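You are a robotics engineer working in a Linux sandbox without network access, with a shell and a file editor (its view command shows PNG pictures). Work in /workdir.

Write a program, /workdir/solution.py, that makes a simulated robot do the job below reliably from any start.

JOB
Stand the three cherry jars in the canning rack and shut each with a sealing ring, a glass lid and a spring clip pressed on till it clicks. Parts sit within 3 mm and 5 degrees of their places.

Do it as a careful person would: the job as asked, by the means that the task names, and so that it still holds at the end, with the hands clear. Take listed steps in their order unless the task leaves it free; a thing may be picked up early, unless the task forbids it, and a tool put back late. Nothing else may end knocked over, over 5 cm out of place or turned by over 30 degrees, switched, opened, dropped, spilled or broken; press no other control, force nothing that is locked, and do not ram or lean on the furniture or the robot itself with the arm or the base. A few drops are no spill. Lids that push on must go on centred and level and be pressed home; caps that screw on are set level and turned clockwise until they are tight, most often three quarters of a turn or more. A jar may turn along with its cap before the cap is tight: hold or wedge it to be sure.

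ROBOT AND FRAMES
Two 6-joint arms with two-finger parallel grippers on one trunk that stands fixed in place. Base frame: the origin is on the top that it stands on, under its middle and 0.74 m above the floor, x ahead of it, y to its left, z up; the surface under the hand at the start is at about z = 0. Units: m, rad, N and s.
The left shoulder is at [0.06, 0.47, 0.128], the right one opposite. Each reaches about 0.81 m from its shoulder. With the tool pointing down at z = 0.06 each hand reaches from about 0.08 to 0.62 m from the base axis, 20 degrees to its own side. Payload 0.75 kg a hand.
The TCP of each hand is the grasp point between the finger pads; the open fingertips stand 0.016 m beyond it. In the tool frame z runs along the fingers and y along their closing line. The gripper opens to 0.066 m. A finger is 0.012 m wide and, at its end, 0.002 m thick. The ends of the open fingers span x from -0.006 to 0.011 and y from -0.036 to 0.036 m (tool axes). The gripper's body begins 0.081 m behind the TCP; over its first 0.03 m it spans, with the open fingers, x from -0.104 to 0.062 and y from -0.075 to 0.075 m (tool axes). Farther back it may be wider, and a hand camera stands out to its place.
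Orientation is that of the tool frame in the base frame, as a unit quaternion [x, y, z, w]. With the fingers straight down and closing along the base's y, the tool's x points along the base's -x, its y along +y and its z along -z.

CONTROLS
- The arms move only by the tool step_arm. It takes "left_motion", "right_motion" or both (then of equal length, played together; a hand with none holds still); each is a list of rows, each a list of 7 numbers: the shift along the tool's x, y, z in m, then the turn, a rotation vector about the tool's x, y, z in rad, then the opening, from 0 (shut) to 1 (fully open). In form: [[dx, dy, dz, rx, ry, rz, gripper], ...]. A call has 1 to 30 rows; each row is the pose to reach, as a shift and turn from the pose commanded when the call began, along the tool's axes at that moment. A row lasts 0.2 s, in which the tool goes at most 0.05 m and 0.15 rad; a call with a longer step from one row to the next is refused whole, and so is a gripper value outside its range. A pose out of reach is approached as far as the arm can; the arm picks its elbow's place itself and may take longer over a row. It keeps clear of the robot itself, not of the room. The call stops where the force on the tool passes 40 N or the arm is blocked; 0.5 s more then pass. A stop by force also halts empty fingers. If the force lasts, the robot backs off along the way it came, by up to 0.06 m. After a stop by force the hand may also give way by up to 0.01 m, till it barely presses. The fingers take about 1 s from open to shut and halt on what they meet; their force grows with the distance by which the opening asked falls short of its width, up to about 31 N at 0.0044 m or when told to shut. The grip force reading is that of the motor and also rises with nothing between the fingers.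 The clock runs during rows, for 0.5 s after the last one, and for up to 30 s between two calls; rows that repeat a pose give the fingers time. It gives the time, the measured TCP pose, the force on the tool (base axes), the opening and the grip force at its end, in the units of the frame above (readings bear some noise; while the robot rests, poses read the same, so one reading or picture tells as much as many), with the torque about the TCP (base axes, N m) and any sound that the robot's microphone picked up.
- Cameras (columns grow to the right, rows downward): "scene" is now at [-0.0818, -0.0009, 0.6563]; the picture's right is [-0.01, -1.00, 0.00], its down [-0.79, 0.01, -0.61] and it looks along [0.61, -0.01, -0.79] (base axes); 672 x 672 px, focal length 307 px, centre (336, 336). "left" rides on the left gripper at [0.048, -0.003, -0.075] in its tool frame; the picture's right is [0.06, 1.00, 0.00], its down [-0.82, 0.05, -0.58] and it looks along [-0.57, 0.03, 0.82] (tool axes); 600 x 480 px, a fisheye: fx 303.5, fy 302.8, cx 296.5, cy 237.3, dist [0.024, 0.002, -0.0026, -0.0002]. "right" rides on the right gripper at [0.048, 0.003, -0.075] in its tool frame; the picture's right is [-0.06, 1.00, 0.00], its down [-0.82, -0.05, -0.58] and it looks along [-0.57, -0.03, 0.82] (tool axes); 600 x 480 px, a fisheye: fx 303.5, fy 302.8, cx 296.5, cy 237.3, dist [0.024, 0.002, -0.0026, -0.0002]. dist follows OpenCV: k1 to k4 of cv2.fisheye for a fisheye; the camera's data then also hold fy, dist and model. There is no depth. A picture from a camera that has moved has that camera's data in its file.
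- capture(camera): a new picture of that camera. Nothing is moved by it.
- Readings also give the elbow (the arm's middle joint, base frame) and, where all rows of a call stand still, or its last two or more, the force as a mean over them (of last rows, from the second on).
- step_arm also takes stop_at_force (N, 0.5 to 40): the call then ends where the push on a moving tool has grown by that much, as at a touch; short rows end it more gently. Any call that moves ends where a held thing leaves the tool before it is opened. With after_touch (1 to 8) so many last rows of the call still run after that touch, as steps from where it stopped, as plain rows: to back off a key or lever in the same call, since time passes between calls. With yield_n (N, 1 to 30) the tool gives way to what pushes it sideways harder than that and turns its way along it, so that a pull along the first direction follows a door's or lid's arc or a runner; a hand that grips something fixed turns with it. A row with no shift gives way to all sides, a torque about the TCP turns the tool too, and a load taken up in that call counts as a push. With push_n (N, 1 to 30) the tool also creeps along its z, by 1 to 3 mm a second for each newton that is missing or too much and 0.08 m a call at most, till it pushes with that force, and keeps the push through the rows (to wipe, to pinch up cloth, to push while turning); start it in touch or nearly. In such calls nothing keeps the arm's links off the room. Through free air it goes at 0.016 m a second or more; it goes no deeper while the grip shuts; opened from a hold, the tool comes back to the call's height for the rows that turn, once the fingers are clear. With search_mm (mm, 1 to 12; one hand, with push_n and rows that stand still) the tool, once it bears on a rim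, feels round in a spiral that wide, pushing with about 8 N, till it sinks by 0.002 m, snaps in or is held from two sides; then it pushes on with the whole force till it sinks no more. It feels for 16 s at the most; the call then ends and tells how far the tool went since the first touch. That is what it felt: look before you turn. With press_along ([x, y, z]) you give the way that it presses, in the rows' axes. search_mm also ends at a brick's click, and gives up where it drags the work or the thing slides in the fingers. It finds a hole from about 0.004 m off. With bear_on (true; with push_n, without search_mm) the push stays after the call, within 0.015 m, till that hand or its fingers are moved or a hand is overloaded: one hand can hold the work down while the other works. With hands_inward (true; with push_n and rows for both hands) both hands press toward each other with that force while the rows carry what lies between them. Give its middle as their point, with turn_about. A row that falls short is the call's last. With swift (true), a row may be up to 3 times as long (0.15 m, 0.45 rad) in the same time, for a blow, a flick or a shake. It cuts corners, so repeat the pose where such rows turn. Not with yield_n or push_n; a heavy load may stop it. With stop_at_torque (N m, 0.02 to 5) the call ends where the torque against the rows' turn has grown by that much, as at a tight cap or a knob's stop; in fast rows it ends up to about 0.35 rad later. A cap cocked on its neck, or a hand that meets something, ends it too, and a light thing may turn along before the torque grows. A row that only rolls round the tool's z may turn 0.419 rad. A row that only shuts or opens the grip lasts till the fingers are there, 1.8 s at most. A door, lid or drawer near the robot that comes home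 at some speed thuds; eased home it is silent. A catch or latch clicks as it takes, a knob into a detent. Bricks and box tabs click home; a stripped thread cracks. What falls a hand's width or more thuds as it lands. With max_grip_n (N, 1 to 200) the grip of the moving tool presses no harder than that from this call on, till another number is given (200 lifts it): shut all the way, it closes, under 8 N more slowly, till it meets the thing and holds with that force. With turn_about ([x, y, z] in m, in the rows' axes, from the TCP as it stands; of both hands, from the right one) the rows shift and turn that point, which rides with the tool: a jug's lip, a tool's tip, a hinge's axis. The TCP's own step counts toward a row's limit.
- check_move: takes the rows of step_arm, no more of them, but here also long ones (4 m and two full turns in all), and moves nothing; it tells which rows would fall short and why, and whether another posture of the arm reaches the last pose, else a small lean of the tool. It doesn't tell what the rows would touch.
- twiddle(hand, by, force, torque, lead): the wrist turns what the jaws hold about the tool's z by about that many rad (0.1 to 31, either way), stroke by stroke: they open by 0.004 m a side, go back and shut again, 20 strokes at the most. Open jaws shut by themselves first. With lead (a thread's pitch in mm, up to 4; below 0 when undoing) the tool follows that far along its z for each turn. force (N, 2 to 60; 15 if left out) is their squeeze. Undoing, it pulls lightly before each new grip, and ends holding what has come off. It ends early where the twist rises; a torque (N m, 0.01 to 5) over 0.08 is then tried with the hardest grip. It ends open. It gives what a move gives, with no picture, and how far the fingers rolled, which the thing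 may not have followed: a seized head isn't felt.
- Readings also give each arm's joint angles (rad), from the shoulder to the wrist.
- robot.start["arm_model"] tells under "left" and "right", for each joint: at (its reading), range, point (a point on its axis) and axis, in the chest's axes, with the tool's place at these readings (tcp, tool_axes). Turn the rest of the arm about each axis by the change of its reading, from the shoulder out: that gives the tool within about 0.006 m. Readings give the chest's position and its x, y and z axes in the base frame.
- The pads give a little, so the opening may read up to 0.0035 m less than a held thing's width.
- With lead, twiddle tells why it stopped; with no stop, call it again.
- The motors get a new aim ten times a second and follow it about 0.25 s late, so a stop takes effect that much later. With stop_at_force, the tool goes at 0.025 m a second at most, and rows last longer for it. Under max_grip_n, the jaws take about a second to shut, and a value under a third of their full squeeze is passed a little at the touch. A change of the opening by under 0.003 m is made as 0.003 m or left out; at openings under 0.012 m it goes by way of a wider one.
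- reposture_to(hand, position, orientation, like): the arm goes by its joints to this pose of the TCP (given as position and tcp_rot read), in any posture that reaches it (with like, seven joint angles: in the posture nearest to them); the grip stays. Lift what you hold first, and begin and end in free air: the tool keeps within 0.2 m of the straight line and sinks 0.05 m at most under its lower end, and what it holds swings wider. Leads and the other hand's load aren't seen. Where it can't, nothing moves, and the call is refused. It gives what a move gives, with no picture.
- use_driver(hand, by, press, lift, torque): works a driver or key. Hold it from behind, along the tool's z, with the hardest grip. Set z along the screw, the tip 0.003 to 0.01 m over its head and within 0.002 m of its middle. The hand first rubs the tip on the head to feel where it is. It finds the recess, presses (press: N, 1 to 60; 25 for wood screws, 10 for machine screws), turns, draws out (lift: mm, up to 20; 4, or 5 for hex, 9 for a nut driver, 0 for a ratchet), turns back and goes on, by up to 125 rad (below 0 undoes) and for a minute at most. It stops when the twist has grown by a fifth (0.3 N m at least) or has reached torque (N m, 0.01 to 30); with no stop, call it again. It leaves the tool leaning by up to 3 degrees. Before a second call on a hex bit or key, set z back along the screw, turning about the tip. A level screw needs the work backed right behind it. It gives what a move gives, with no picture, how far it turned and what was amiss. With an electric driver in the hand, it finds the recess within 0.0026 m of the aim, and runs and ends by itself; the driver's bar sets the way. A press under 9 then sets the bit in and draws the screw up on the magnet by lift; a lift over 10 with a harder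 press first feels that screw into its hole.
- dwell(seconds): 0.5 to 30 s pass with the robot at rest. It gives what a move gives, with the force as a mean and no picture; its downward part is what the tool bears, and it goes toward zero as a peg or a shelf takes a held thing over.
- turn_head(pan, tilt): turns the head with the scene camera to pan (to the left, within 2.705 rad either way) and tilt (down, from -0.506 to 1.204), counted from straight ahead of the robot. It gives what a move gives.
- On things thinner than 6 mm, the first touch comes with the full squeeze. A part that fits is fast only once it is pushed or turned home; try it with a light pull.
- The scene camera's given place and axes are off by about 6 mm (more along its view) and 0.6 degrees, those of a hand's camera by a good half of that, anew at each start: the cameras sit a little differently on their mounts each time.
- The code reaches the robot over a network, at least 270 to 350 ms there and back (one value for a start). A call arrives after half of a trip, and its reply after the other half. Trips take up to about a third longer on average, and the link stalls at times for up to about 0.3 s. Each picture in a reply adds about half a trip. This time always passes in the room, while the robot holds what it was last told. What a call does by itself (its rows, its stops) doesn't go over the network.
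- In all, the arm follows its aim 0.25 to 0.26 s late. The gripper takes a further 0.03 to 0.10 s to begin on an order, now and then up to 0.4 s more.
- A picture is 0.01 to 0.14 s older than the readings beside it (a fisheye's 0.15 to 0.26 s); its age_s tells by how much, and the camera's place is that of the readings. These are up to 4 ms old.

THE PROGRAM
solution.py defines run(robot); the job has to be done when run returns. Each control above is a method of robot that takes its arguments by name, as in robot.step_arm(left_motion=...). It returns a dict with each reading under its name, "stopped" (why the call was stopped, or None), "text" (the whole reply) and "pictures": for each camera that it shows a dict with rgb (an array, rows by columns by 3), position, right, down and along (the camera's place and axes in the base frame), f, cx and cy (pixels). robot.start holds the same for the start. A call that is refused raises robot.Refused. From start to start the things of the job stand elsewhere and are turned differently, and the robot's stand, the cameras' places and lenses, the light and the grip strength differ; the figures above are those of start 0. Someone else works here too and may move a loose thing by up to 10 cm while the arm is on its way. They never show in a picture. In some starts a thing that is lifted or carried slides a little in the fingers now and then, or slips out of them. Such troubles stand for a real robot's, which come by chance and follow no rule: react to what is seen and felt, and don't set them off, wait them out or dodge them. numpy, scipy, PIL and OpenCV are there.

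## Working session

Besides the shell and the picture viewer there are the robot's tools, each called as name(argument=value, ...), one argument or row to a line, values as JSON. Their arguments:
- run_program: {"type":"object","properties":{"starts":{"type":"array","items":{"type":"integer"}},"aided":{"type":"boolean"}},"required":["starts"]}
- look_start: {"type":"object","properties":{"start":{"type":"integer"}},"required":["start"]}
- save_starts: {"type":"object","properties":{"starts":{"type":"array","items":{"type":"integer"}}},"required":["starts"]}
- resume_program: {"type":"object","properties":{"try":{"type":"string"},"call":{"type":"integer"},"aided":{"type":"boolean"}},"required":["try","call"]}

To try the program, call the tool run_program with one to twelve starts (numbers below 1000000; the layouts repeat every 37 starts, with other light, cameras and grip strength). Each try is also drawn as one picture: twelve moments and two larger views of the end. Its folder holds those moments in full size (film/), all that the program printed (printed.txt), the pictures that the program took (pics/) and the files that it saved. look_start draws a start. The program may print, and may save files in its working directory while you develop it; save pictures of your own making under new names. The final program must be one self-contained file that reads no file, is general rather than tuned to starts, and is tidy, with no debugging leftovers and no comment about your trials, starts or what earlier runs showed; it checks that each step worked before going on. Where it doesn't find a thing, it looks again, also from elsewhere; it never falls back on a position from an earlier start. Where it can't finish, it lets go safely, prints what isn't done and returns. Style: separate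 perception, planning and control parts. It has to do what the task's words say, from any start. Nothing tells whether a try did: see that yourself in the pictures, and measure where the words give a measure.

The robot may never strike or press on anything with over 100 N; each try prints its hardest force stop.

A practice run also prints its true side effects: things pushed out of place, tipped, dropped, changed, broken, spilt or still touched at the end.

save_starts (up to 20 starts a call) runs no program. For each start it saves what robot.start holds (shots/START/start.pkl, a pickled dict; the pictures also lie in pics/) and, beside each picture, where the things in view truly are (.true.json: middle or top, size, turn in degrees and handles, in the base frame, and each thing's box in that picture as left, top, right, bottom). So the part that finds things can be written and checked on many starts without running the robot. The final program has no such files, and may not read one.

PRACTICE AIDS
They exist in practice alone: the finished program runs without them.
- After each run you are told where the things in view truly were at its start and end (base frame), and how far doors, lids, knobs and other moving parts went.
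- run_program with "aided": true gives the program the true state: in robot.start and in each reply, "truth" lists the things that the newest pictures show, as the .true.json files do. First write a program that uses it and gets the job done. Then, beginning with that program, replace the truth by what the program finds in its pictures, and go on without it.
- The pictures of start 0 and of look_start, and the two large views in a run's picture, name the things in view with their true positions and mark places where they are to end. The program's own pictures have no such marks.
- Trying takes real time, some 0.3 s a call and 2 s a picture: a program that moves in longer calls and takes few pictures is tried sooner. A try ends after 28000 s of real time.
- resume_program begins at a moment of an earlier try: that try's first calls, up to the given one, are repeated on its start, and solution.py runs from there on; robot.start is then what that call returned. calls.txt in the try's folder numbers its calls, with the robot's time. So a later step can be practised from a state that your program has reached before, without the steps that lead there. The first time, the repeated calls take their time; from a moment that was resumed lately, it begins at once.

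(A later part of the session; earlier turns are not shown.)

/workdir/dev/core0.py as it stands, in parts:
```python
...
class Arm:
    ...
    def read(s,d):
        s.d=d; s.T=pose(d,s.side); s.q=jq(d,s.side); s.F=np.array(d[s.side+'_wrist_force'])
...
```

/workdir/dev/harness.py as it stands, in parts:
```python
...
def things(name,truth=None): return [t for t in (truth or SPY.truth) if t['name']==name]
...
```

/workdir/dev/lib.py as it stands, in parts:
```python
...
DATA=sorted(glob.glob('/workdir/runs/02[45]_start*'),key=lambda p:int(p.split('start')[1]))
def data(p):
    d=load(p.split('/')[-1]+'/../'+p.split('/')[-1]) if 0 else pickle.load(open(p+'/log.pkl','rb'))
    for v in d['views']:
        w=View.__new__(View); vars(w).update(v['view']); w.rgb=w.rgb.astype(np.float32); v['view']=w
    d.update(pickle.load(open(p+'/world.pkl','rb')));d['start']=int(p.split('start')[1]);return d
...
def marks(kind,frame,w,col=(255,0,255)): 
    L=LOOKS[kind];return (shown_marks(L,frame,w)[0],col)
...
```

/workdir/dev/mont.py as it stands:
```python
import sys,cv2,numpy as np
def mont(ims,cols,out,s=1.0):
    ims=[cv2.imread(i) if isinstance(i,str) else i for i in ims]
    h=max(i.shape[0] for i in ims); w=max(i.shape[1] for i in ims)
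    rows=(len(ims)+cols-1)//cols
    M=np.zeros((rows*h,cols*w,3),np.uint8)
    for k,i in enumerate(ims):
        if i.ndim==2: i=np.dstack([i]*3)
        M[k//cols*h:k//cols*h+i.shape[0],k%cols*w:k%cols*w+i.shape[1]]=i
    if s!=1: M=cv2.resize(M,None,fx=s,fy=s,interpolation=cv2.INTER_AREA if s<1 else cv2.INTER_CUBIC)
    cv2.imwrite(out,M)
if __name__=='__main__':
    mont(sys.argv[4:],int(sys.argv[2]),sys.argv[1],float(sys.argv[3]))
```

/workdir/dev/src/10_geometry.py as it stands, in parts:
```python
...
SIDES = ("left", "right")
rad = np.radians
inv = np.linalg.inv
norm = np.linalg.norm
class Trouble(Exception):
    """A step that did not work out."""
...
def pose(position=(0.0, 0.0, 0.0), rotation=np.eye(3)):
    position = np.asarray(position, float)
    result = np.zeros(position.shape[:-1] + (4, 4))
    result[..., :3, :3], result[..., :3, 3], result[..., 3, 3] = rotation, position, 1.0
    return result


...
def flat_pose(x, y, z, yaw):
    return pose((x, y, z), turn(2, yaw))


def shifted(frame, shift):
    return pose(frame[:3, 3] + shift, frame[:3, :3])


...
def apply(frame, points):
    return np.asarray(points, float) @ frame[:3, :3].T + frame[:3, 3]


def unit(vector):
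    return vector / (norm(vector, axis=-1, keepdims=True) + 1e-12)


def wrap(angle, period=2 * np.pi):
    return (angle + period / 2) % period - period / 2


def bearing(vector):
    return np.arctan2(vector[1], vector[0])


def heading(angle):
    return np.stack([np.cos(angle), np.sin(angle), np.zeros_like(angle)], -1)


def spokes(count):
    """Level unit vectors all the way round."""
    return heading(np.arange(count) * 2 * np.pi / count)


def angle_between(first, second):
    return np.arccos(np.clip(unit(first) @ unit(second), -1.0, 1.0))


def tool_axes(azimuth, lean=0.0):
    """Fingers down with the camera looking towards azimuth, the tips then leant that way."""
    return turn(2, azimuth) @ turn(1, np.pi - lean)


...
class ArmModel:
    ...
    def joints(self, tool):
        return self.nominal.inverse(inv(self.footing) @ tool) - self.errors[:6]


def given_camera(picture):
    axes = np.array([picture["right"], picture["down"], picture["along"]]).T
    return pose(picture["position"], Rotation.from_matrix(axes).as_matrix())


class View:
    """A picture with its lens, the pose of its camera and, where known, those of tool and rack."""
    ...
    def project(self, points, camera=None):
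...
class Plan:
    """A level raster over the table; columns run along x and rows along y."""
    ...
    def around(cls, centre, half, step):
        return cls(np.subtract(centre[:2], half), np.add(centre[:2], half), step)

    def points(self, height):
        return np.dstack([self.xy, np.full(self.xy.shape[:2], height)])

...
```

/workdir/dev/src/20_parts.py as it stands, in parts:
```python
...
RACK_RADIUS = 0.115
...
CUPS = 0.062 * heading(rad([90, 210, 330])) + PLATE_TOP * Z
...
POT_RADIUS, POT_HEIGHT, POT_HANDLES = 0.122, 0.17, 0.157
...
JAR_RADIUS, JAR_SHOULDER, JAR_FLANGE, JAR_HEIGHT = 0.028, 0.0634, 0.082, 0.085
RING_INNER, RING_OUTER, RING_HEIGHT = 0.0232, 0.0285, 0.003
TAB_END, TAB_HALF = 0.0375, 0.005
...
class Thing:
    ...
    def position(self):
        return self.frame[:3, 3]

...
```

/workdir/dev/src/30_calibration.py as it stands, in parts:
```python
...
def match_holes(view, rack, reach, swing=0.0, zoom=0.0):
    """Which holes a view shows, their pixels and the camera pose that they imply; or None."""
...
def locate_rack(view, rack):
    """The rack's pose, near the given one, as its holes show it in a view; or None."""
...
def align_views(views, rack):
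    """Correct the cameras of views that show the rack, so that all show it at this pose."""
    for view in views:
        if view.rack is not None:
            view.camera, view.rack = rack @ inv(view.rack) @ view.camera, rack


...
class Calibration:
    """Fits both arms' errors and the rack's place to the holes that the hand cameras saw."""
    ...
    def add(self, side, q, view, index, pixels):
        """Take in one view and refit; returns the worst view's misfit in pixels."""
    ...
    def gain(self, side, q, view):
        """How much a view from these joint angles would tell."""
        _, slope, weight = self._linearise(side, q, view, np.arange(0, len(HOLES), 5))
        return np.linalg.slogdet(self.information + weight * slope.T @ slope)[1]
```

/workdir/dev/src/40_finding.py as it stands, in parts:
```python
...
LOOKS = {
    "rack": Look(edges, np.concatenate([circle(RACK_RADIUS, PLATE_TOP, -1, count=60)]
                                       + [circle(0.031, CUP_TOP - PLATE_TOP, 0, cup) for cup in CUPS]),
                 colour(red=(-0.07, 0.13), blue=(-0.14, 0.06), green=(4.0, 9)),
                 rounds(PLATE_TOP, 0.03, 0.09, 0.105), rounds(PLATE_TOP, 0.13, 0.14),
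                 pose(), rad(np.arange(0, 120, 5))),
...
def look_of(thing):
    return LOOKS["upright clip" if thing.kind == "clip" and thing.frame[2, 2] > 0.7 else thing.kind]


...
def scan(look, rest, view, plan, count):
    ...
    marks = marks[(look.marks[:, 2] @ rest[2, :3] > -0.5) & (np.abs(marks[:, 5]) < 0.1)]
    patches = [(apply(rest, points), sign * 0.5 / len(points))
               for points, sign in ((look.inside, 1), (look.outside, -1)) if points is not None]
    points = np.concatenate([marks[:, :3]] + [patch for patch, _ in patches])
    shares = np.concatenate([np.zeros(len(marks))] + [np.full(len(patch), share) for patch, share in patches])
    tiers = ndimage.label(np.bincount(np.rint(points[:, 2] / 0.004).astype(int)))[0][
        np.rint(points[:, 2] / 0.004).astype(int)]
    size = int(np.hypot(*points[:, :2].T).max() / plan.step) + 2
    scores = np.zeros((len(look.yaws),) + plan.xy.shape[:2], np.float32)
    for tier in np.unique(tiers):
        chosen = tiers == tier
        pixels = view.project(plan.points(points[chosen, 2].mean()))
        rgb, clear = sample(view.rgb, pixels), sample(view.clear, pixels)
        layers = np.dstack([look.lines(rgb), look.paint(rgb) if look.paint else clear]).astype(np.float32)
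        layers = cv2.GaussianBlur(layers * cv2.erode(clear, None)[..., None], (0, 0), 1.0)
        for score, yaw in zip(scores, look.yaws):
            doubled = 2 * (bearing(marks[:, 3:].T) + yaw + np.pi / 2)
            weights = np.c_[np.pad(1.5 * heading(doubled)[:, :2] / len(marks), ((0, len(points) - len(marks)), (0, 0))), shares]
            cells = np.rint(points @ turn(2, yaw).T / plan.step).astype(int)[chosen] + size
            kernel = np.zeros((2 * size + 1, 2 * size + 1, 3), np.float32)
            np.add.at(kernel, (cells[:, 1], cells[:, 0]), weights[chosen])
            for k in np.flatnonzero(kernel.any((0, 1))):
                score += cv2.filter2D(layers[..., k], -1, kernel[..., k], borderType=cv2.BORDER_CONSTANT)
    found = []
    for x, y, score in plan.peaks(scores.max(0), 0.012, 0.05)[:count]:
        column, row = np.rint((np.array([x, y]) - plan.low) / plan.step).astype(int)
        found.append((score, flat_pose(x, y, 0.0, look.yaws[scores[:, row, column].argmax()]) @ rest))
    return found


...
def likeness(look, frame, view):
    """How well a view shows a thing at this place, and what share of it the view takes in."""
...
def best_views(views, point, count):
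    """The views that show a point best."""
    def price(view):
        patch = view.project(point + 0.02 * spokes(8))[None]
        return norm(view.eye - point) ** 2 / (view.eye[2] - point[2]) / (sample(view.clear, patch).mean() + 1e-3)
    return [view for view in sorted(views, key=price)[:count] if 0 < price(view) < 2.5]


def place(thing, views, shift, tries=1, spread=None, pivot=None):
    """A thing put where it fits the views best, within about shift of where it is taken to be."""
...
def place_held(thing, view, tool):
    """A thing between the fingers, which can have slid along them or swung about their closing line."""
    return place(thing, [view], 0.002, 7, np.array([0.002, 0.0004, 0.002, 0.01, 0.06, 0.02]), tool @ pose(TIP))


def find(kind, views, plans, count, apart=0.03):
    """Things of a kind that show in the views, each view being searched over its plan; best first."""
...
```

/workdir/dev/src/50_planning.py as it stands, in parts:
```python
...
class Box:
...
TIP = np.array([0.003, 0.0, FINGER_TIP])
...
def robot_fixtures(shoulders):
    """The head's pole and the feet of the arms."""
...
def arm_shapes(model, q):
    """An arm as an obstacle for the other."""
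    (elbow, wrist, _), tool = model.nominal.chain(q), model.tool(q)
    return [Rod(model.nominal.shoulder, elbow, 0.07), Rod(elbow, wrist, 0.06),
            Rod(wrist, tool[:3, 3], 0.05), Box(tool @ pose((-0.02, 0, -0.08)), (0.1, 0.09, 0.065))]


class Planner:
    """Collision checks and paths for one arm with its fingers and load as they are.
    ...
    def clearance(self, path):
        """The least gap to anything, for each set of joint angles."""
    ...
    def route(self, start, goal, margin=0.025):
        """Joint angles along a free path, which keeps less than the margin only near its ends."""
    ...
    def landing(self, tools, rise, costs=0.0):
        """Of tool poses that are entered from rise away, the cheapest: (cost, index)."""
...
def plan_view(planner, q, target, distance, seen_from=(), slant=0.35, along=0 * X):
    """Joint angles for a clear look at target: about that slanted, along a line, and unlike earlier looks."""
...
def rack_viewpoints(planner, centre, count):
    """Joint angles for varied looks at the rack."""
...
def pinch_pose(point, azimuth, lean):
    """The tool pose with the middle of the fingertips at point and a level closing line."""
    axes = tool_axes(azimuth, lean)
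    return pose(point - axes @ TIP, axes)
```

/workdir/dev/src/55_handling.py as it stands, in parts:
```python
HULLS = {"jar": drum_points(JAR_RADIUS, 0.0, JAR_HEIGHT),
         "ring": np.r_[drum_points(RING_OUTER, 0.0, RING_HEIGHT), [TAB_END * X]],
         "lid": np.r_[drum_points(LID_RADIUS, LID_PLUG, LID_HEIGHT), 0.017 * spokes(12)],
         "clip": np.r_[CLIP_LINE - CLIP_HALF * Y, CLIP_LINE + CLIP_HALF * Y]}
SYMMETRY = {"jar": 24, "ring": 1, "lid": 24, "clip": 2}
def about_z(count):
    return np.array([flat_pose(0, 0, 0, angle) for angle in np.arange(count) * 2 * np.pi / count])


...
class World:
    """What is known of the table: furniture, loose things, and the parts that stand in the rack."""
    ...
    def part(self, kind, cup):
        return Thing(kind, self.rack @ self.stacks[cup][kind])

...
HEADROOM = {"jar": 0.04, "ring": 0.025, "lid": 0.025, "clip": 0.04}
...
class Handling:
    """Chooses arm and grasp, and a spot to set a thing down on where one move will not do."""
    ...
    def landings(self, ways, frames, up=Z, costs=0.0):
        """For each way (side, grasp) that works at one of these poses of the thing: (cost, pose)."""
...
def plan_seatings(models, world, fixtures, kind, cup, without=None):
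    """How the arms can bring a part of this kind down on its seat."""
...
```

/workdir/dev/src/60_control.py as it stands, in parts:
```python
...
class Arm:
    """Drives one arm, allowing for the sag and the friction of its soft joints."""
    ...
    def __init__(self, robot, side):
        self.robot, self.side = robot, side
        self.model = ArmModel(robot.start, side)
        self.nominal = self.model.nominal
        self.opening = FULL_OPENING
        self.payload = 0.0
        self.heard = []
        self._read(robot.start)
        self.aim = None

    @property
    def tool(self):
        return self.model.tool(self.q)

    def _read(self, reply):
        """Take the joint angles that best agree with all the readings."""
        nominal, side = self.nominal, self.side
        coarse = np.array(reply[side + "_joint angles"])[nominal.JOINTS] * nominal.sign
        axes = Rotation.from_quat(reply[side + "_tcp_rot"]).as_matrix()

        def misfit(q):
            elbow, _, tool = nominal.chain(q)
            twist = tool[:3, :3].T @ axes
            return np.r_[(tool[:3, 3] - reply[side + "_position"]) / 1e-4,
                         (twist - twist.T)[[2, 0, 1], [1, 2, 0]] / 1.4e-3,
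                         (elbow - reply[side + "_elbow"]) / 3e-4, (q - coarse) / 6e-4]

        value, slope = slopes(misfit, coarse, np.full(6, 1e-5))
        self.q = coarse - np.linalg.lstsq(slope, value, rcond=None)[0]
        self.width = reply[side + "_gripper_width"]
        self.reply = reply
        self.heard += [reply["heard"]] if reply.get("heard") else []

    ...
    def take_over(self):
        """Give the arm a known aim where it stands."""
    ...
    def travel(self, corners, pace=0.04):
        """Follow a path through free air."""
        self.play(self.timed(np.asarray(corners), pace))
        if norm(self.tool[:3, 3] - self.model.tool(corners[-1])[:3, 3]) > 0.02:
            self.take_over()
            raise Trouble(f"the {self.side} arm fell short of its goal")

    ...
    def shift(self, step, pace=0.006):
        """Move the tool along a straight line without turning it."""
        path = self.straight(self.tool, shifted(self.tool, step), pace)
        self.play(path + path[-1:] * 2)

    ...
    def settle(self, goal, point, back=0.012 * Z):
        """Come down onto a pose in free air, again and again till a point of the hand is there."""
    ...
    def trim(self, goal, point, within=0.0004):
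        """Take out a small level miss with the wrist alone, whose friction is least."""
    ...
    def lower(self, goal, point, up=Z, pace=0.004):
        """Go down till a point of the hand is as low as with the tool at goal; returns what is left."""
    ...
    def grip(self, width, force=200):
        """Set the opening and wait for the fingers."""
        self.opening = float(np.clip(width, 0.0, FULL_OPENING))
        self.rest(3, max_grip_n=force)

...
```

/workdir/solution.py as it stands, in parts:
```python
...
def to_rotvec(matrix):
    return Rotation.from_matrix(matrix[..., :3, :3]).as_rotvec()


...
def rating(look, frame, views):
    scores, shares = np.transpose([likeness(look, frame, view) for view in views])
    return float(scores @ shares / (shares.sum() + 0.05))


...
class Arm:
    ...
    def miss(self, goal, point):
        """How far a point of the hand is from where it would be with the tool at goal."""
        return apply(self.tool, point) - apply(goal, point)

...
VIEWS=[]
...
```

View /workdir/v/a.png

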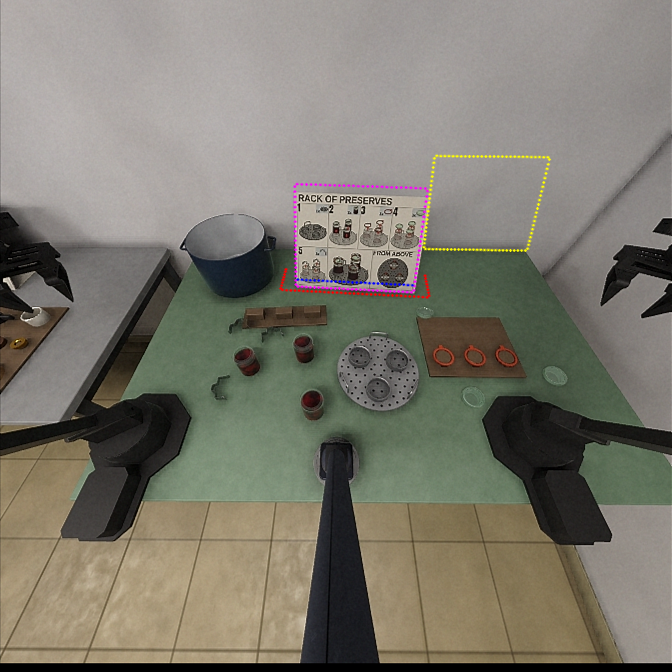

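```bash
cd /workdir && python3 - <<'EOF'
p='dev/src/40_finding.py';s=open(p).read()
s=s.replace('''    scores = np.zeros((len(look.yaws),) + plan.xy.shape[:2], np.float32)
''','''    rows, columns = plan.xy.shape[:2]
    wider = Plan(plan.low - size * plan.step, plan.xy[-1, -1] + (size + 0.5) * plan.step, plan.step)
    scores = np.zeros((len(look.yaws), rows, columns), np.float32)
''')
s=s.replace("pixels = view.project(plan.points(points[chosen, 2].mean()))","pixels = view.project(wider.points(points[chosen, 2].mean()))")
s=s.replace("score += cv2.filter2D(layers[..., k], -1, kernel[..., k], borderType=cv2.BORDER_CONSTANT)","score += cv2.filter2D(layers[..., k], -1, kernel[..., k])[size:-size, size:-size]")
open(p,'w').write(s)
EOF
cat > dev/src/70_workcell.py <<'EOF'


@dataclass
class Load:
    """A thing in a hand, and its pose in the tool frame."""
    thing: Thing
    grasp: Grasp
    hold: np.ndarray


class Workcell:
    """Both arms among the things that are known: moves through free air, and looks."""

    def __init__(self, robot):
        self.robot = robot
        self.arms = {side: Arm(robot, side) for side in SIDES}
        self.models = {side: arm.model for side, arm in self.arms.items()}
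        self.fixtures = robot_fixtures([arm.nominal.shoulder for arm in self.arms.values()])
        self.world = World()
        self.unexplored = [Box(pose(), (1.0, 1.0, 0.1)), Box(pose(X), (0.52, 1.0, 0.2))]
        self.parked = set()

    def other(self, arm):
        return next(other for other in self.arms.values() if other is not arm)

    def obstacles(self, without=None):
        return self.world.shapes(without) + self.fixtures + self.unexplored

    def planner(self, arm, without=None):
        other, load = self.other(arm), arm.load
        shapes = self.obstacles(without) + arm_shapes(other.model, other.q)
        if load is None:
            return Planner(arm.model, shapes, arm.opening)
        upright = load.hold[:3, 2] if load.thing.kind == "jar" else None
        return Planner(arm.model, shapes, arm.width, apply(load.hold, HULLS[load.thing.kind]), upright)

    def go(self, arm, q, without=None):
        """Move to joint angles along a free path."""
        if q is None or not np.isfinite(q).all():
            raise Trouble(f"the {arm.side} arm can't get to where it is needed")
        self.parked.discard(arm)
        arm.travel(self.planner(arm, without).route(arm.q, q), 0.04 if arm.load is None else 0.028)

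    def park(self, arm):
        if arm not in self.parked:
            shoulder = arm.nominal.shoulder
            outward = 0.5 * np.sign(shoulder[1])
            self.go(arm, arm.model.joints(
                pose(shoulder * (1, 1, 0) + 0.22 * heading(outward) + 0.28 * Z, tool_axes(outward))))
            self.parked.add(arm)

    def free_arm(self, side):
        """The arm of that side, with the other one out of its way."""
        self.park(self.other(self.arms[side]))
        return self.arms[side]

    def nearest_side(self, point):
        """The arm for a look at a point: the one that is out already, unless it is far from it."""
        return min(SIDES, key=lambda side: norm(point - self.arms[side].nominal.shoulder)
                   + 0.15 * (self.arms[side] in self.parked))

    def look(self, arm, target):
        """A picture from where the hand is; near the rack it also tells where the rack stands."""
        view = arm.look()
        if norm((target - self.world.rack[:3, 3])[:2]) < RACK_RADIUS + 0.03:
            view.rack = locate_rack(view, self.world.rack)
            if view.rack is not None:
                self.world.furniture["rack"] = view.rack
        return view

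    def look_at(self, arm, target, distance, seen=(), **wishes):
        """Go and take a picture of target, from another side than the views in seen."""
        planner, eyes = self.planner(arm), [view.eye for view in seen]
        postures = (plan_view(planner, arm.q, target, distance + more, eyes, **wishes) for more in (0.0, 0.05, 0.12))
        self.go(arm, next((q for q in postures if q is not None), None))
        return self.look(arm, target)

    def overview(self):
        """A picture of the whole table from the head, with both arms out of the way."""
        for arm in self.arms.values():
            self.park(arm)
        self.robot.turn_head(pan=0.0, tilt=0.95)
        picture = self.robot.capture(camera="scene")["pictures"]["scene"]
        return View(picture, given_camera(picture))
EOF
cat > dev/src/80_scout.py <<'EOF'


# =====================================================================================
# The job
# =====================================================================================

class Scout:
    """Learns the arms' errors and finds the things, and finds them again when they have moved."""

    TABLE = ((0.0, -0.68), (0.7, 0.68))
    SPOTS = ((0.2, 0.52), (0.44, 0.52), (0.46, 0.28), (0.44, 0.06), (0.16, 0.06), (0.18, 0.28))
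    CALIBRATION_VIEWS = 7
    LIKELY = {"jar": 0.15, "ring": 0.22, "lid": 0.22, "clip": 0.24}
    CERTAIN = {"jar": 0.25, "ring": 0.3, "lid": 0.3, "clip": 0.34}

    def __init__(self, cell):
        self.cell, self.world = cell, cell.world

    def explore(self):
        for _ in range(3):
            self.take_overview()
            if self.calibrate():
                break
        else:
            raise Trouble("the hand cameras don't make out the rack")
        views, plans = self.survey(self.table_spots(0.0))
        self.measure_furniture(views)
        self.world.loose = [thing for kind in SEATS for thing in self.candidates(kind, views, plans, 3, [])[:3]]
        self.cell.unexplored = []

    def take_overview(self):
        """Find the furniture and the jars roughly."""
        view = self.cell.overview()
        for name in ("rack", "ring board", "clip board", "pot", "leaflet"):
            found = find(name, [view], [Plan(*self.TABLE, 0.004)], 1)
            if found and found[0].score > 0.25:
                self.world.furniture[name] = found[0].frame
        if "rack" not in self.world.furniture:
            raise Trouble("the rack is not to be seen")
        self.world.loose = [jar for jar in find("jar", [view], [Plan(*self.TABLE, 0.002)], 3)[:3]
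                            if jar.score > self.LIKELY["jar"]]
        self.cell.unexplored = [Box(pose(), (1.0, 1.0, 0.03 if len(self.world.loose) == 3 else JAR_HEIGHT))]

    def calibrate(self):
        """Look at the rack's holes from many postures; tells whether one model fits all the views."""
        calibration = Calibration(self.cell.models, self.world.rack)
        for side in SIDES:
            arm, used = self.cell.free_arm(side), 0
            lens = View(self.cell.robot.start["pictures"][side], pose())
            postures = rack_viewpoints(self.cell.planner(arm), calibration.rack[:3, 3], 60)
            for _ in range(2 * self.CALIBRATION_VIEWS):
                gains = [calibration.gain(side, q, lens) - travel(arm.q, q) for q in postures]
                self.cell.go(arm, postures.pop(np.argmax(gains)))
                view = arm.look()
                match = match_holes(view, calibration.rack, *((0.04, 0.125, 0.09) if used < 2 else (0.02, 0.05, 0.03)))
                if match is not None:
                    used += 1
                    if calibration.add(side, arm.q, view, *match[:2]) > 1.0:
                        return False
                    self.world.furniture["rack"] = calibration.rack
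                if used == self.CALIBRATION_VIEWS:
                    break
            else:
                return False
        return True

    def table_spots(self, stagger):
        """Points that cover the table, each with the arm that is to look at it."""
        return [(side, np.array([x + stagger, sign * (y + stagger), 0.0]))
                for side, sign in (("right", -1), ("left", 1)) for x, y in self.SPOTS]

    def survey(self, spots):
        views = [self.cell.look_at(self.cell.free_arm(side), spot, 0.3, slant=0.0) for side, spot in spots]
        return views, [Plan.around(spot, 0.17, 0.0015) for _, spot in spots]

    def measure_furniture(self, views):
        """Make the places of the furniture exact, with a look of their own for the tall things."""
        furniture = self.world.furniture
        for name in sorted(furniture.keys() - {"rack"}):
            middle = furniture[name][:3, 3]
            good = best_views(views, middle, 4)
            if name in ("pot", "leaflet"):
                front = middle - (POT_RADIUS * X if name == "pot" else 0.0)
                good = [self.cell.look_at(self.cell.free_arm(self.cell.nearest_side(front)), front, 0.33, along=X)]
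            found = place(place(Thing(name, furniture[name]), good, 0.012, 8), good, 0.002) if good else None
            if found and found.score > 0.2:
                furniture[name] = found.frame

    def candidates(self, kind, views, plans, count, known):
        """Likely things of a kind in the views, other than those known; best first."""
        taken = [thing.position for thing in known if thing.kind == kind or kind == "lid"]
        if kind == "lid":
            taken += list(apply(self.world.rack, CUPS))
        else:
            taken += [self.world.part(kind, cup).position for cup, stack in enumerate(self.world.stacks) if kind in stack]
        return [thing for thing in find(kind, views, plans, count + len(taken))
                if thing.score > self.LIKELY[kind] and all(norm((thing.position - other)[:2]) > 0.025 for other in taken)]

    def inspect(self, thing, side):
        """Measure a loose thing from close by; returns the views, or None if it is not there."""
        arm, views = self.cell.free_arm(side), []
        for _ in range(3):
            top = apply(thing.frame, look_of(thing).marks[:, 0].mean(0))
            views.append(self.cell.look_at(arm, top, 0.17, views))
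            if len(views) > 1:
                align_views(views, self.world.rack)
                found = self.measure(thing, views)
                if found.score > self.CERTAIN[thing.kind]:
                    thing.frame, thing.score = found.frame, found.score
                    return views
        return None

    def measure(self, thing, views):
        options = [place(thing, views, 0.002, 9)]
        if options[0].score < 1.3 * self.CERTAIN[thing.kind] and thing.position[2] < 0.05:
            others = [other for other in self.world.loose if other is not thing]
            plans = [Plan.around(thing.position, 0.04, 0.001)] * len(views)
            options += self.candidates(thing.kind, views, plans, 1, others)[:1]
        best = max(options, key=by_score)
        return max(place(best, views, 0.001, 7), best, key=by_score)

    def search(self, kind, near=None):
        """Find a thing that is missing: round where it was, then all over the table."""
        rounds = [self.table_spots(0.04), self.table_spots(-0.04)]
        if near is not None:
            side = self.cell.nearest_side(near)
            rounds.insert(0, [(side, near * (1, 1, 0) + 0.05 * step) for step in spokes(3)])
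        for spots in rounds:
            for thing in self.candidates(kind, *self.survey(spots), 2, self.world.loose)[:3]:
                self.world.loose.append(thing)
                if self.inspect(thing, self.cell.nearest_side(thing.position)):
                    return thing
                self.world.loose.remove(thing)
        raise Trouble(f"no {kind} is to be found")

    def find_rack(self, arm):
        """Look at the rack from above, wherever within a hand's width it has gone."""
        views = []
        for _ in range(2):
            views.append(self.cell.look_at(arm, self.world.rack[:3, 3], 0.3, views))
            if views[-1].rack is not None:
                return
            for guess in find("rack", views[-1:], [Plan.around(self.world.rack[:3, 3], 0.14, 0.002)], 1)[:1]:
                swing = wrap(bearing(guess.frame[:, 0]) - bearing(self.world.rack[:, 0]), 2 * np.pi / 3)
                rack = locate_rack(views[-1], flat_pose(*guess.position, bearing(self.world.rack[:, 0]) + swing))
                if rack is not None:
                    self.world.furniture["rack"] = rack
                    return
        raise Trouble("the rack is not to be found")
EOF
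cat > dev/src/90_job.py <<'EOF'


class Job:
    """Puts the parts in their places one by one, and checks each."""

    MOST_MOVES = 8
    # From how high a part is lowered on to its seat, and how high above it the fingers let go.
    ENTRY = {"jar": 0.028, "ring": 0.008, "lid": 0.014, "clip": 0.032}
    DROP = {"jar": -0.0005, "ring": 0.0005, "lid": 0.0005, "clip": 0.0025}
    # How far off its seat a part may be measured: sideways, in height and in tilt.
    LIMITS = {"jar": (0.003, 0.003, rad(4)), "ring": (0.0015, 0.0018, rad(3)),
              "lid": (0.002, 0.002, rad(3.5)), "clip": (0.0022, 0.005, rad(8))}
    PRESSES = (14, 20, 25, 29, 32, 35)

    def __init__(self, robot):
        self.cell = Workcell(robot)
        self.world = self.cell.world
        self.scout = Scout(self.cell)
        self.clicked = set()

    def do(self):
        for arm in self.cell.arms.values():
            arm.take_over()
        self.scout.explore()
        for step, kind in enumerate(SEATS):
            shoulder = self.cell.arms["left" if kind in ("jar", "clip") else "right"].nominal.shoulder
            for cup in np.argsort(-norm(apply(self.world.rack, CUPS) - shoulder, axis=1)):
                if len(self.world.stacks[cup]) == step:
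                    self.fit_part(kind, cup)

    def fit_part(self, kind, cup):
        """Bring a part to its seat, trying again after whatever goes wrong."""
        thing = None
        for _ in range(self.MOST_MOVES):
            try:
                thing = thing if thing in self.world.loose else self.choose(kind)
                move, views = self.prepare(thing, cup)
                arm = self.cell.free_arm(move.side)
                self.pick(arm, thing, move, views)
                if not move.final:
                    self.set_down(arm, move.goal)
                elif self.seat(arm, cup, move) and (kind != "clip" or self.press(cup)):
                    return
            except Trouble as trouble:
                print(f"{kind} for cup {cup + 1}: {trouble}")
                self.let_go()

    def choose(self, kind):
        """The loose thing of a kind that is easiest to pick up."""
        def price(thing):
            picks = Handling(self.cell.models, self.cell.obstacles(thing), kind).picks(thing)
            return min((cost for cost, _ in picks.values()), default=9.0) - thing.score

        return min((thing for thing in self.world.loose if thing.kind == kind), key=price, default=None) \
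            or self.scout.search(kind)

    def plan(self, thing, cup):
        seatings = plan_seatings(self.cell.models, self.world, self.cell.fixtures, thing.kind, cup, thing)
        return Handling(self.cell.models, self.cell.obstacles(thing), thing.kind).plan(thing, seatings)

    def prepare(self, thing, cup):
        """Measure a thing and plan its next move."""
        views = self.scout.inspect(thing, self.plan(thing, cup).side or self.cell.nearest_side(thing.position))
        if views is None:
            self.world.loose.remove(thing)
            self.scout.search(thing.kind, thing.position)
            raise Trouble("it was not where it had been seen")
        move = self.plan(thing, cup)
        if move.side is None:
            raise Trouble("there is no way to get it to its seat")
        return move, views

    def pick(self, arm, thing, move, views):
        grasp, up, headroom = move.grasp, thing.up, HEADROOM[thing.kind]
        spin = inv(thing.frame) @ move.source
        arm.grip(grasp.opening)
        self.cell.go(arm, arm.model.joints(shifted(move.source @ grasp.tool, headroom * up)))
        views = views + [self.cell.look(arm, thing.position)]
        align_views(views, self.world.rack)
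        seen = place(thing, views, 0.001)
        score, share = likeness(look_of(seen), seen.frame, views[-1])
        if share > 0.3 and score < 0.4 * thing.score:
            raise Trouble("it has moved")
        thing.frame = seen.frame @ spin
        goal = thing.frame @ grasp.tool
        arm.settle(shifted(goal, headroom * up), TIP)
        if arm.lower(goal, TIP, up) > 0.004:
            raise Trouble("the fingers don't get down round it")
        arm.trim(goal, TIP)
        hold = inv(arm.tool) @ thing.frame
        arm.grip(0.0, grasp.force)
        if abs(arm.width - grasp.width) > 0.003:
            arm.grip(grasp.opening)
            raise Trouble("the fingers did not close on it as they should")
        self.world.loose.remove(thing)
        arm.take(Load(thing, grasp, centred(hold, grasp)))
        arm.shift(headroom * unit(up + Z))
        self.check_hold(arm)

    def check_hold(self, arm, view=None):
        """Make sure that the thing is still held, and see how it sits in the fingers now."""
        load = arm.load
        if not arm.holding:
            raise Trouble("it has slipped out of the fingers")
        if view is not None:
            seen = place_held(Thing(load.thing.kind, arm.tool @ load.hold), view, arm.tool)
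            if seen.score > self.scout.LIKELY[seen.kind]:
                load.hold = inv(arm.tool) @ seen.frame

    def carry(self, arm, goal, height):
        """Bring the held thing above a goal, keeping to the pose that it is to have there."""
        self.cell.go(arm, arm.model.joints(shifted(goal, height * Z) @ inv(arm.load.hold)))

    def set_down(self, arm, goal):
        """Lay the held thing on the table."""
        kind = arm.load.thing.kind
        self.carry(arm, goal, HEADROOM[kind])
        self.check_hold(arm, self.cell.look(arm, goal[:3, 3]))
        tool, point = goal @ inv(arm.load.hold), arm.load.hold[:3, 3]
        arm.settle(shifted(tool, 0.012 * Z), point)
        arm.lower(tool, point)
        self.release(arm)

    def release(self, arm):
        """Open the fingers and lift them clear; the thing counts as loose where it was let go."""
        load = arm.load
        load.thing.frame = arm.tool @ load.hold
        self.world.loose.append(load.thing)
        arm.take(None)
        arm.grip(load.grasp.opening)
        arm.shift(HEADROOM[load.thing.kind] * Z)

    def seat(self, arm, cup, move):
        """Put the held part on its seat; tells whether it is seen to sit there."""
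        load = arm.load
        thing, kind = load.thing, load.thing.kind
        spin = inv(self.world.seat(kind, cup)) @ move.goal
        spin = flat_pose(0, 0, 0, bearing(spin[:, 0]))
        for _ in range(3):
            self.carry(arm, self.world.seat(kind, cup) @ spin, HEADROOM[kind])
            if not self.aim(arm, cup):
                continue
            tool, point = self.world.seat(kind, cup) @ spin @ inv(load.hold), load.hold[:3, 3]
            arm.settle(shifted(tool, self.ENTRY[kind] * Z), point)
            if kind == "clip":
                arm.lower(shifted(tool, 0.008 * Z), point)
                arm.trim(tool, point)
            left = arm.lower(shifted(tool, self.DROP[kind] * Z), point)
            self.check_hold(arm)
            if left < 0.004:
                self.release(arm)
                return self.check_seat(arm, thing, cup)
            arm.shift((HEADROOM[kind] - left) * Z)
        raise Trouble("it does not go down on to its seat")

    def aim(self, arm, cup):
        """Above a seat, see where rack and held part are; tells whether the seat is still below."""
        load, helper = arm.load, self.cell.other(arm)
        seat = self.world.seat(load.thing.kind, cup)[:3, 3]
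        views = []
        if load.thing.kind == "clip":
            held = arm.tool @ load.hold
            views.append(self.cell.look_at(helper, held[:3, 3] - 0.015 * Z, 0.19, slant=0.85, along=held[:3, 0]))
        views.append(self.cell.look(arm, seat))
        if all(view.rack is None for view in views):
            self.scout.find_rack(helper)
        align_views(views, self.world.rack)
        self.check_hold(arm, views[0])
        self.cell.park(helper)
        return norm(self.world.seat(load.thing.kind, cup)[:3, 3] - seat) < 0.006

    def check_seat(self, arm, thing, cup):
        """Look whether a part that was let go sits as it should, and if so count it as placed."""
        views = [self.cell.look(arm, thing.position)]
        for _ in range(2):
            views.append(self.cell.look_at(arm, apply(thing.frame, look_of(thing).marks[:, 0].mean(0)), 0.17, views))
            align_views(views, self.world.rack)
            seen = place(thing, views, 0.002, 9)
            off = inv(self.world.seat(thing.kind, cup)) @ seen.frame
            errors = norm(off[:2, 3]), abs(off[2, 3]), angle_between(off[:3, 2], Z)
            if seen.score > self.scout.LIKELY[thing.kind]:
                thing.frame = seen.frame
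                if np.less(errors, self.LIMITS[thing.kind]).all():
                    self.world.loose.remove(thing)
                    self.world.stacks[cup][thing.kind] = inv(self.world.rack) @ seen.frame
                    return True
        return False

    def press(self, cup):
        """Press the clip down with shut fingers, harder and harder till it clicks."""
        clip = self.world.part("clip", cup)
        side, tool = plan_press(self.cell.models, self.cell.obstacles(), clip)
        arm = self.cell.free_arm(side)
        arm.grip(0.0, 10)
        self.cell.go(arm, arm.model.joints(shifted(tool, 0.03 * Z)))
        before = self.world.rack
        self.cell.look(arm, clip.position)
        tool = self.world.rack @ inv(before) @ tool
        arm.settle(shifted(tool, 0.008 * Z), TIP)
        arm.heard.clear()
        arm.lower(shifted(tool, -0.002 * Z), TIP)
        try:
            for force in self.PRESSES:
                if "snap" not in arm.heard:
                    arm.press(force)
        except Trouble as trouble:
            print(f"clip on cup {cup + 1}: {trouble}")
        arm.shift(0.03 * Z)
        if "snap" in arm.heard:
            self.clicked.add(cup)
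            return True
        del self.world.stacks[cup]["clip"]
        self.world.loose.append(clip)
        return False

    def let_go(self):
        """Set down what is still held, and lift the hands clear."""
        for arm in self.cell.arms.values():
            if arm.load is not None and arm.holding:
                self.set_aside(arm)
            elif arm.load is not None:
                thing = arm.load.thing
                thing.frame = pose(apply(arm.tool, TIP) * (1, 1, 0)) @ LOOKS[thing.kind].rest
                self.world.loose.append(thing)
                arm.take(None)
            if self.cell.planner(arm).clearance(arm.q)[0] < 0.01:
                arm.shift(0.04 * Z)

    def set_aside(self, arm):
        load = arm.load
        handling = Handling(self.cell.models, self.cell.obstacles(), load.thing.kind)
        stages = np.concatenate([stage @ about_z(SYMMETRY[load.thing.kind]) for stage in handling.stages()])
        for _, goal in handling.landings([(arm.side, load.grasp)], stages).values():
            self.set_down(arm, goal)

    def undone(self):
        missing = [f"no {kind} on cup {cup + 1}" for cup, stack in enumerate(self.world.stacks)
                   for kind in SEATS if kind not in stack]
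        return missing + [f"the clip on cup {cup + 1} has not clicked" for cup, stack in enumerate(self.world.stacks)
                          if "clip" in stack and cup not in self.clicked]


def run(robot):
    job = Job(robot)
    for step in (job.do, job.let_go, job.cell.overview):
        try:
            step()
        except (Trouble, robot.Refused) as trouble:
            print(f"Gave up: {trouble}")
    undone = job.undone()
    print("Not done: " + "; ".join(undone) if undone else "All three jars are in the rack and shut.")
EOF
python3 - <<'EOF'
p='/workdir/dev/src/60_control.py';s=open(p).read()
s=s.replace('''        self.payload = 0.0
''','''        self.load, self.payload = None, 0.0
''')
s=s.replace('''    def _read(self, reply):''','''    @property
    def holding(self):
        return abs(self.width - self.load.grasp.width) < min(0.004, 0.6 * self.load.grasp.width)

    def take(self, load):
        self.load, self.payload = load, JAR_MASS if load and load.thing.kind == "jar" else 0.0

    def _read(self, reply):''')
open(p,'w').write(s)
p='/workdir/dev/src/20_parts.py';s=open(p).read()
s=s.replace("RING_INNER, RING_OUTER, RING_HEIGHT =","JAR_MASS = 0.2\nRING_INNER, RING_OUTER, RING_HEIGHT =")
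open(p,'w').write(s)
p='/workdir/dev/src/55_handling.py';s=open(p).read()
s+='''

def centred(hold, grasp):
    """A thing's pose in the tool frame once the closing fingers have drawn it to their middle."""
    nominal = inv(grasp.tool)
    return shifted(nominal, (apply(hold, apply(grasp.tool, TIP)) - TIP) * (1, 0, 1))


def plan_press(models, obstacles, clip):
    """The arm and its tool pose for pressing on the middle of a clip's hump with shut fingers."""
    top = apply(clip.frame, 0.014 * Z)
    tools = np.array([pinch_pose(top + 0.006 * np.sin(abs(lean)) * Z + 0.005 * np.sign(lean) * heading(azimuth), azimuth, lean)
                      for lean in rad([0, 12, -12, 22, -22, 31, -31]) for azimuth in np.arange(24) * np.pi / 12])
    options = [(*Planner(model, obstacles, 0.0).landing(pose(0.006 * Z) @ tools, 0.03 * Z), side) for side, model in models.items()]
    _, k, side = min(options, key=lambda option: option[0])
    if k is None:
        raise Trouble("no hand can press on the clip")
    return side, tools[k]
'''
open(p,'w').write(s)
EOF
```

```text
(no output)
```

```bash
cd /workdir && df -h . | tail -1; ls runs/025_start5 runs/025_start5/pics | head -30; head -c 600 runs/025_start5/calls.txt; du -sh runs/025_start5/*; cd dev; python3 -c "
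from lib import *
d=data(DATA[2]);v=d['views'][5];print(v['n'],v['tag']);import os
print(sorted(f for f in os.listdir(DATA[2]+'/pics') if f.endswith('png'))[:14])"
```

```text
/dev/vda        252G  2.8G   79G   4% /
runs/025_start5:
calls.txt
film
film.png
log.pkl
pics
printed.txt
solution.py
world.pkl

runs/025_start5/pics:
000_left.json
000_left.png
000_right.json
000_right.png
000_scene.json
000_scene.png
007_scene.json
007_scene.png
009_scene.json
009_scene.png
011_scene.json
011_scene.png
019_left.json
019_left.png
023_left.json
023_left.png
028_left.json
028_left.png
033_left.json
1 0.9 s reposture_to
2 1.9 s reposture_to
3 6.8 s step_arm
4 9.2 s step_arm
5 11.1 s turn_head
6 11.4 s capture
7 13.6 s turn_head
8 13.9 s capture
9 15.7 s turn_head
10 16.0 s capture
11 17.2 s reposture_to
12 18.2 s reposture_to
13 19.4 s step_arm
14 20.8 s step_arm
15 26.2 s step_arm
16 27.5 s step_arm
17 27.8 s capture
18 34.6 s step_arm
19 35.9 s step_arm
20 36.2 s capture
21 44.1 s step_arm
22 45.4 s step_arm
23 46.6 s step_arm
24 46.9 s capture
25 54.4 s step_arm
26 56.2 s step_arm
27 57.4 s step_arm
28 57.7 s capture
29 60.8 s step_arm
30 62.0 s step_arm
31 62.3 s capture
32 67.6 s ste4.0K	runs/025_start5/calls.txt
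2.0M	runs/025_start5/film
948K	runs/025_start5/film.png
38M	runs/025_start5/log.pkl
19M	runs/025_start5/pics
4.0K	runs/025_start5/printed.txt
52K	runs/025_start5/solution.py
4.0K	runs/025_start5/world.pkl
24 cal
['000_left.png', '000_right.png', '000_scene.png', '007_scene.png', '009_scene.png', '011_scene.png', '019_left.png', '023_left.png', '028_left.png', '033_left.png', '037_left.png', '041_left.png', '045_left.png', '051_right.png']
```

```bash
cd /workdir && cat > dev/h2.py <<'EOF'
# ---- dev harness 2
import pickle, time, traceback, sys, functools
np.set_printoptions(precision=1,suppress=True,linewidth=200)
deg=np.degrees
KIND={'open cherry jar':'jar','sealing ring':'ring','glass lid':'lid','spring clip':'clip'}
CENTRE={'clip':-.0065*Z,'lid':.0095*Z,'jar':.0425*Z,'ring':.0045*X+.0015*Z}
class Spy:
    def __init__(s,robot):
        s._r=robot; s.start=robot.start; s.Refused=robot.Refused; s.log=[]; s.truth=robot.start.get('truth') or []; s.n=0; s.clock=0; s.rack=None; s.last={}
    def __getattr__(s,k):
        if k.startswith('__'): raise AttributeError(k)
        def call(**kw):
            d=getattr(s._r,k)(**kw); s.n+=1; s.clock=d.get('clock',s.clock)
            if k=='capture':
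                s.truth=d.get('truth') or []
                for t in s.truth:
                    if t['name']=='canning rack': s.rack=t
            else:
                s.log.append((s.n,k,kw,{a:b for a,b in d.items() if a not in('truth','pictures','text')}))
                if d.get('heard') or d.get('stopped'): T('!!',k,d.get('heard'),d.get('stopped'))
            return d
        return call
TR=open('trace.txt','w');VIEWS=[];EVENTS=[];JOB=None
def T(*a): print('%4d %4.0fs'%(SPY.n,SPY.clock),*a,file=TR,flush=True)
def mm(v): return (np.asarray(v)*1e3).round(1)
def gauge():
    if SPY.rack is None or 'rack' not in JOB.world.furniture: return 0*X
    return (JOB.world.rack[:3,3]-SPY.rack['centre'])*[1,1,0]
def versus(thing,truth=None):
    c=apply(thing.frame,CENTRE[thing.kind]);C=[t for t in (truth or SPY.truth) if KIND.get(t['name'])==thing.kind]
    s='at %s tilt %.0f'%(mm(c).round(),deg(np.arccos(min(1,thing.up[2]))))
    if not C: return s
    t=min(C,key=lambda t:norm(c-t['centre']));return s+' err %s T(tilt %d z %s)'%(mm(c-t['centre']-gauge()),t['tilt'],mm(t['foot_top_z']))
def wrap_method(cls,name,after=None,before=None):
    f=getattr(cls,name)
    @functools.wraps(f)
    def g(*a,**k):
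        if before: before(*a,**k)
        r=f(*a,**k)
        if after: after(r,*a,**k)
        return r
    setattr(cls,name,g)
def stack(): return [f.name for f in traceback.extract_stack() if f.name not in('g','<lambda>','stack','keep_view','look','look_at','<listcomp>')][-3:]
def keep_view(v,side,arm=None):
    v.n=SPY.n;loads={a.side:(a.load.thing.kind,a.tool@a.load.hold,a.tool) for a in JOB.cell.arms.values() if a.load}
    VIEWS.append(dict(n=SPY.n,side=side,tag=stack(),truth=SPY.truth,view={k:x for k,x in vars(v).items() if k not in('rgb','clear','fields')},
        q=arm and arm.q,width=arm and arm.width,loads=loads,rack=JOB.world.furniture.get('rack'),loose=[(t.kind,t.frame) for t in JOB.world.loose],stacks=[dict(s) for s in JOB.world.stacks]))
wrap_method(Arm,'look',lambda v,arm:keep_view(v,arm.side,arm))
wrap_method(Workcell,'overview',lambda v,c:keep_view(v,'scene'))
def after_look(v,cell,arm,target):
    VIEWS[-1].update(target=target,seen_rack=v.rack)
    if norm((target-cell.world.rack[:3,3])[:2])<RACK_RADIUS+.03:
        T('   rack',arm.side[0],stack()[-1],'none' if v.rack is None else '%s yaw %.1f'%(mm(v.rack[:3,3]),deg(bearing(v.rack[:,0]))))
wrap_method(Workcell,'look',after_look)
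wrap_method(Calibration,'add',lambda r,c,side,*a:T('cal',side,'%.2f'%r) if r>.5 or len(c.sightings)%7==0 else 0)
def after_explore(r,s):
    allt={}
    for v in VIEWS:
        for t in v['truth']: allt[t['name'],tuple(t['centre'])]=t
    T('gauge',mm(gauge()),{k:mm(f[:2,3]).round() for k,f in s.world.furniture.items()})
    for th in s.world.loose: T('  found',th.kind,'%.2f'%th.score,versus(th,list(allt.values())))
wrap_method(Scout,'explore',after_explore)
wrap_method(Scout,'inspect',lambda r,s,th,side:T('inspect',th.kind,side[0],r and len(r),'%.2f'%th.score,versus(th)))
wrap_method(Scout,'search',before=lambda s,kind,near=None:T('SEARCH',kind,near is not None and mm(near)))
wrap_method(Scout,'find_rack',before=lambda s,arm:T('FIND RACK'))
def lean(F,g): return deg(angle_between((F@g.tool)[:3,2],-Z))
wrap_method(Job,'fit_part',before=lambda j,k,c:T('=====',k,'cup',c))
wrap_method(Job,'pick',lambda r,j,arm,th,m,v:T('picked w %.1f'%(arm.width*1e3),'hold',mm(arm.load.hold[:3,3]-inv(m.grasp.tool)[:3,3])),
    before=lambda j,arm,th,m,v:T('move',m.side,m.grasp.use,'final' if m.final else 'stage %s'%mm(m.goal[:2,3]),'cost %.2f lean %.0f/%.0f'%(m.cost,lean(m.source,m.grasp),lean(m.goal,m.grasp))))
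wrap_method(Arm,'settle',lambda r,a,*x:T('   settle',mm(r)))
wrap_method(Arm,'lower',lambda r,a,goal,point,*x:T('   lower',mm(a.miss(goal,point))))
wrap_method(Arm,'grip',lambda r,a,w,*x:T('   shut w %.1f'%(a.width*1e3)) if w==0 else 0)
wrap_method(Arm,'press',lambda r,a,f:T('   press',f,'tip',mm(apply(a.tool,TIP)),a.reply[a.side+'_wrist_force']))
_ph=place_held
def place_held(th,view,tool):
    r=_ph(th,view,tool);d=inv(tool)@r.frame@inv(th.frame)@tool
    T('   held %.2f'%r.score,'shift',mm(apply(d,TIP)-TIP),'rot',deg(to_rotvec(d)).round(1),versus(r,[v for v in VIEWS if v['n']==view.n][0]['truth']));return r
def after_seat(r,j,arm,th,cup):
    off=inv(j.world.seat(th.kind,cup))@th.frame
    T('SEATED' if r else 'NOT SEATED',th.kind,'%.2f'%rating(look_of(th),th.frame,[LASTV[-1]]),'off',mm(off[:3,3]),versus(th))
LASTV=[];wrap_method(Arm,'look',lambda v,arm:LASTV.__setitem__(slice(None),[v]))
wrap_method(Job,'check_seat',after_seat)
wrap_method(Job,'press',lambda r,j,cup:T('CLICK' if r else 'NO CLICK'))
wrap_method(Job,'__init__',lambda r,j,robot:globals().__setitem__('JOB',j))
def on_trouble(self,*a): Exception.__init__(self,*a);T('TROUBLE',*a,stack()[:2])
Trouble.__init__=on_trouble
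class _P(pickle.Pickler):
    def reducer_override(s,o):
        if isinstance(o,type) and globals().get(o.__name__) is o and o.__module__==__name__: return (eval,('__import__("sys")._cls["%s"]'%o.__name__,))
        if isinstance(o,Spy): return (dict,())
        return NotImplemented
sys._cls=globals()
def checkpoint(name):
    with open(f'ck_{name}.pkl','wb') as f: _P(f).dump((SPY.n,JOB))
wrap_method(Job,'fit_part',before=lambda j,k,c:checkpoint('%s%d_%d'%(k,c,SPY.n)))
_run=run
def run(robot):
    global SPY
    SPY=Spy(robot); t=time.time()
    try: (globals().get('experiment') or _run)(SPY)
    except Exception: traceback.print_exc(file=sys.stdout);traceback.print_exc(file=TR)
    finally:
        pickle.dump(dict(log=SPY.log,views=VIEWS),open('log.pkl','wb'))
        T('calls',SPY.n,'pics',len(VIEWS),'real',round(time.time()-t),'cpu',round(time.process_time()))
EOF
cat > dev/mk2.sh <<'EOF'
#!/bin/sh
cd /workdir && cat dev/src/*.py dev/h2.py $1 > solution.py && python3 -m py_compile solution.py
EOF
chmod +x dev/mk2.sh; dev/mk2.sh; python3 -m pyflakes solution.py 2>&1 | head
```

```text
python3.13: No module named pyflakes
```

run_program(
  starts=[0],
  aided=true,
)

```text
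start 0: the program ran to its end; ended at 1747 s after 887 calls; force stops 0; side effects: none; picture: runs/027_start0/film.png
truly, at the start (base frame, m): canning rack middle [0.379, 0.043, 0.023], turned -82.0 degrees; open cherry jar middle [0.161, 0.165, 0.042], turned 170.0 degrees; sealing ring middle [0.348, -0.159, 0.022], turned -89.0 degrees; glass lid middle [0.198, -0.282, 0.01], turned 170.0 degrees; open cherry jar middle [0.147, 0.328, 0.042], turned 149.0 degrees; sealing ring middle [0.35, -0.249, 0.022], turned -89.0 degrees; glass lid middle [0.216, -0.439, 0.01], turned -70.0 degrees; open cherry jar middle [0.295, 0.379, 0.042], turned -119.0 degrees; sealing ring middle [0.352, -0.339, 0.022], turned -89.0 degrees; glass lid middle [0.561, -0.272, 0.01], turned -164.0 degrees; spring clip middle [0.401, 0.525, 0.007], turned 107.0 degrees; spring clip middle [0.323, 0.215, 0.012], turned 167.0 degrees; spring clip middle [0.318, 0.49, 0.011], turned -45.0 degrees; ring board middle [0.395, -0.247, 0.011], turned -89.0 degrees; clip board middle [0.388, 0.345, 0.019], turned -90.0 degrees; leaflet middle [0.652, 0.021, 0.133], turned -94.0 degrees
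truly, at the end (base frame, m): canning rack middle [0.379, 0.043, 0.023], turned -82.0 degrees; open cherry jar middle [0.342, 0.092, 0.052], turned 178.0 degrees; sealing ring middle [0.443, 0.047, 0.094], turned -157.0 degrees; glass lid middle [0.198, -0.282, 0.01], turned 170.0 degrees; open cherry jar middle [0.356, -0.014, 0.052], turned 157.0 degrees; sealing ring middle [0.338, 0.089, 0.094], turned 113.0 degrees; glass lid middle [0.356, -0.015, 0.096], turned 126.0 degrees; open cherry jar middle [0.441, 0.052, 0.052], turned -141.0 degrees; sealing ring middle [0.353, -0.018, 0.094], turned 138.0 degrees; glass lid middle [0.561, -0.272, 0.01], turned -164.0 degrees; spring clip middle [0.401, 0.525, 0.007], turned 107.0 degrees; spring clip middle [0.323, 0.215, 0.012], turned 167.0 degrees; spring clip middle [0.318, 0.49, 0.011], turned -45.0 degrees; clip board middle [0.388, 0.345, 0.019], turned -90.0 degrees; canning pot middle [0.628, 0.51, 0.085], turned -90.0 degrees; ring board middle [0.395, -0.247, 0.011], turned -89.0 degrees
lid for cup 3: the fingers don't get down round it
lid for cup 3: the right arm fell short of its goal
lid for cup 3: the fingers don't get down round it
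lid for cup 3: the right arm fell short of its goal
lid for cup 3: the fingers don't get down round it
lid for cup 3: the right arm fell short of its goal
lid for cup 3: the fingers don't get down round it
lid for cup 3: the fingers don't get down round it
lid for cup 1: the right arm fell short of its goal
lid for cup 1: the fingers don't get down round it
lid for cup 1: the fingers don't get down round it
lid for cup 1: the fingers don't get down round it
lid for cup 1: the right arm fell short of its goal
lid for cup 1: the fingers don't get down round it
lid for cup 1: the fingers don't get down round it
lid for cup 1: the right arm fell short of its goal
lid for cup 2: it has moved
lid for cup 2: it has moved
lid for cup 2: the fingers don't get down round it
lid for cup 2: it does not go down on to its seat
Not done: no lid on cup 1; no clip on cup 1; no lid on cup 2; no clip on cup 2; no lid on cup 3; no clip on cup 3
```

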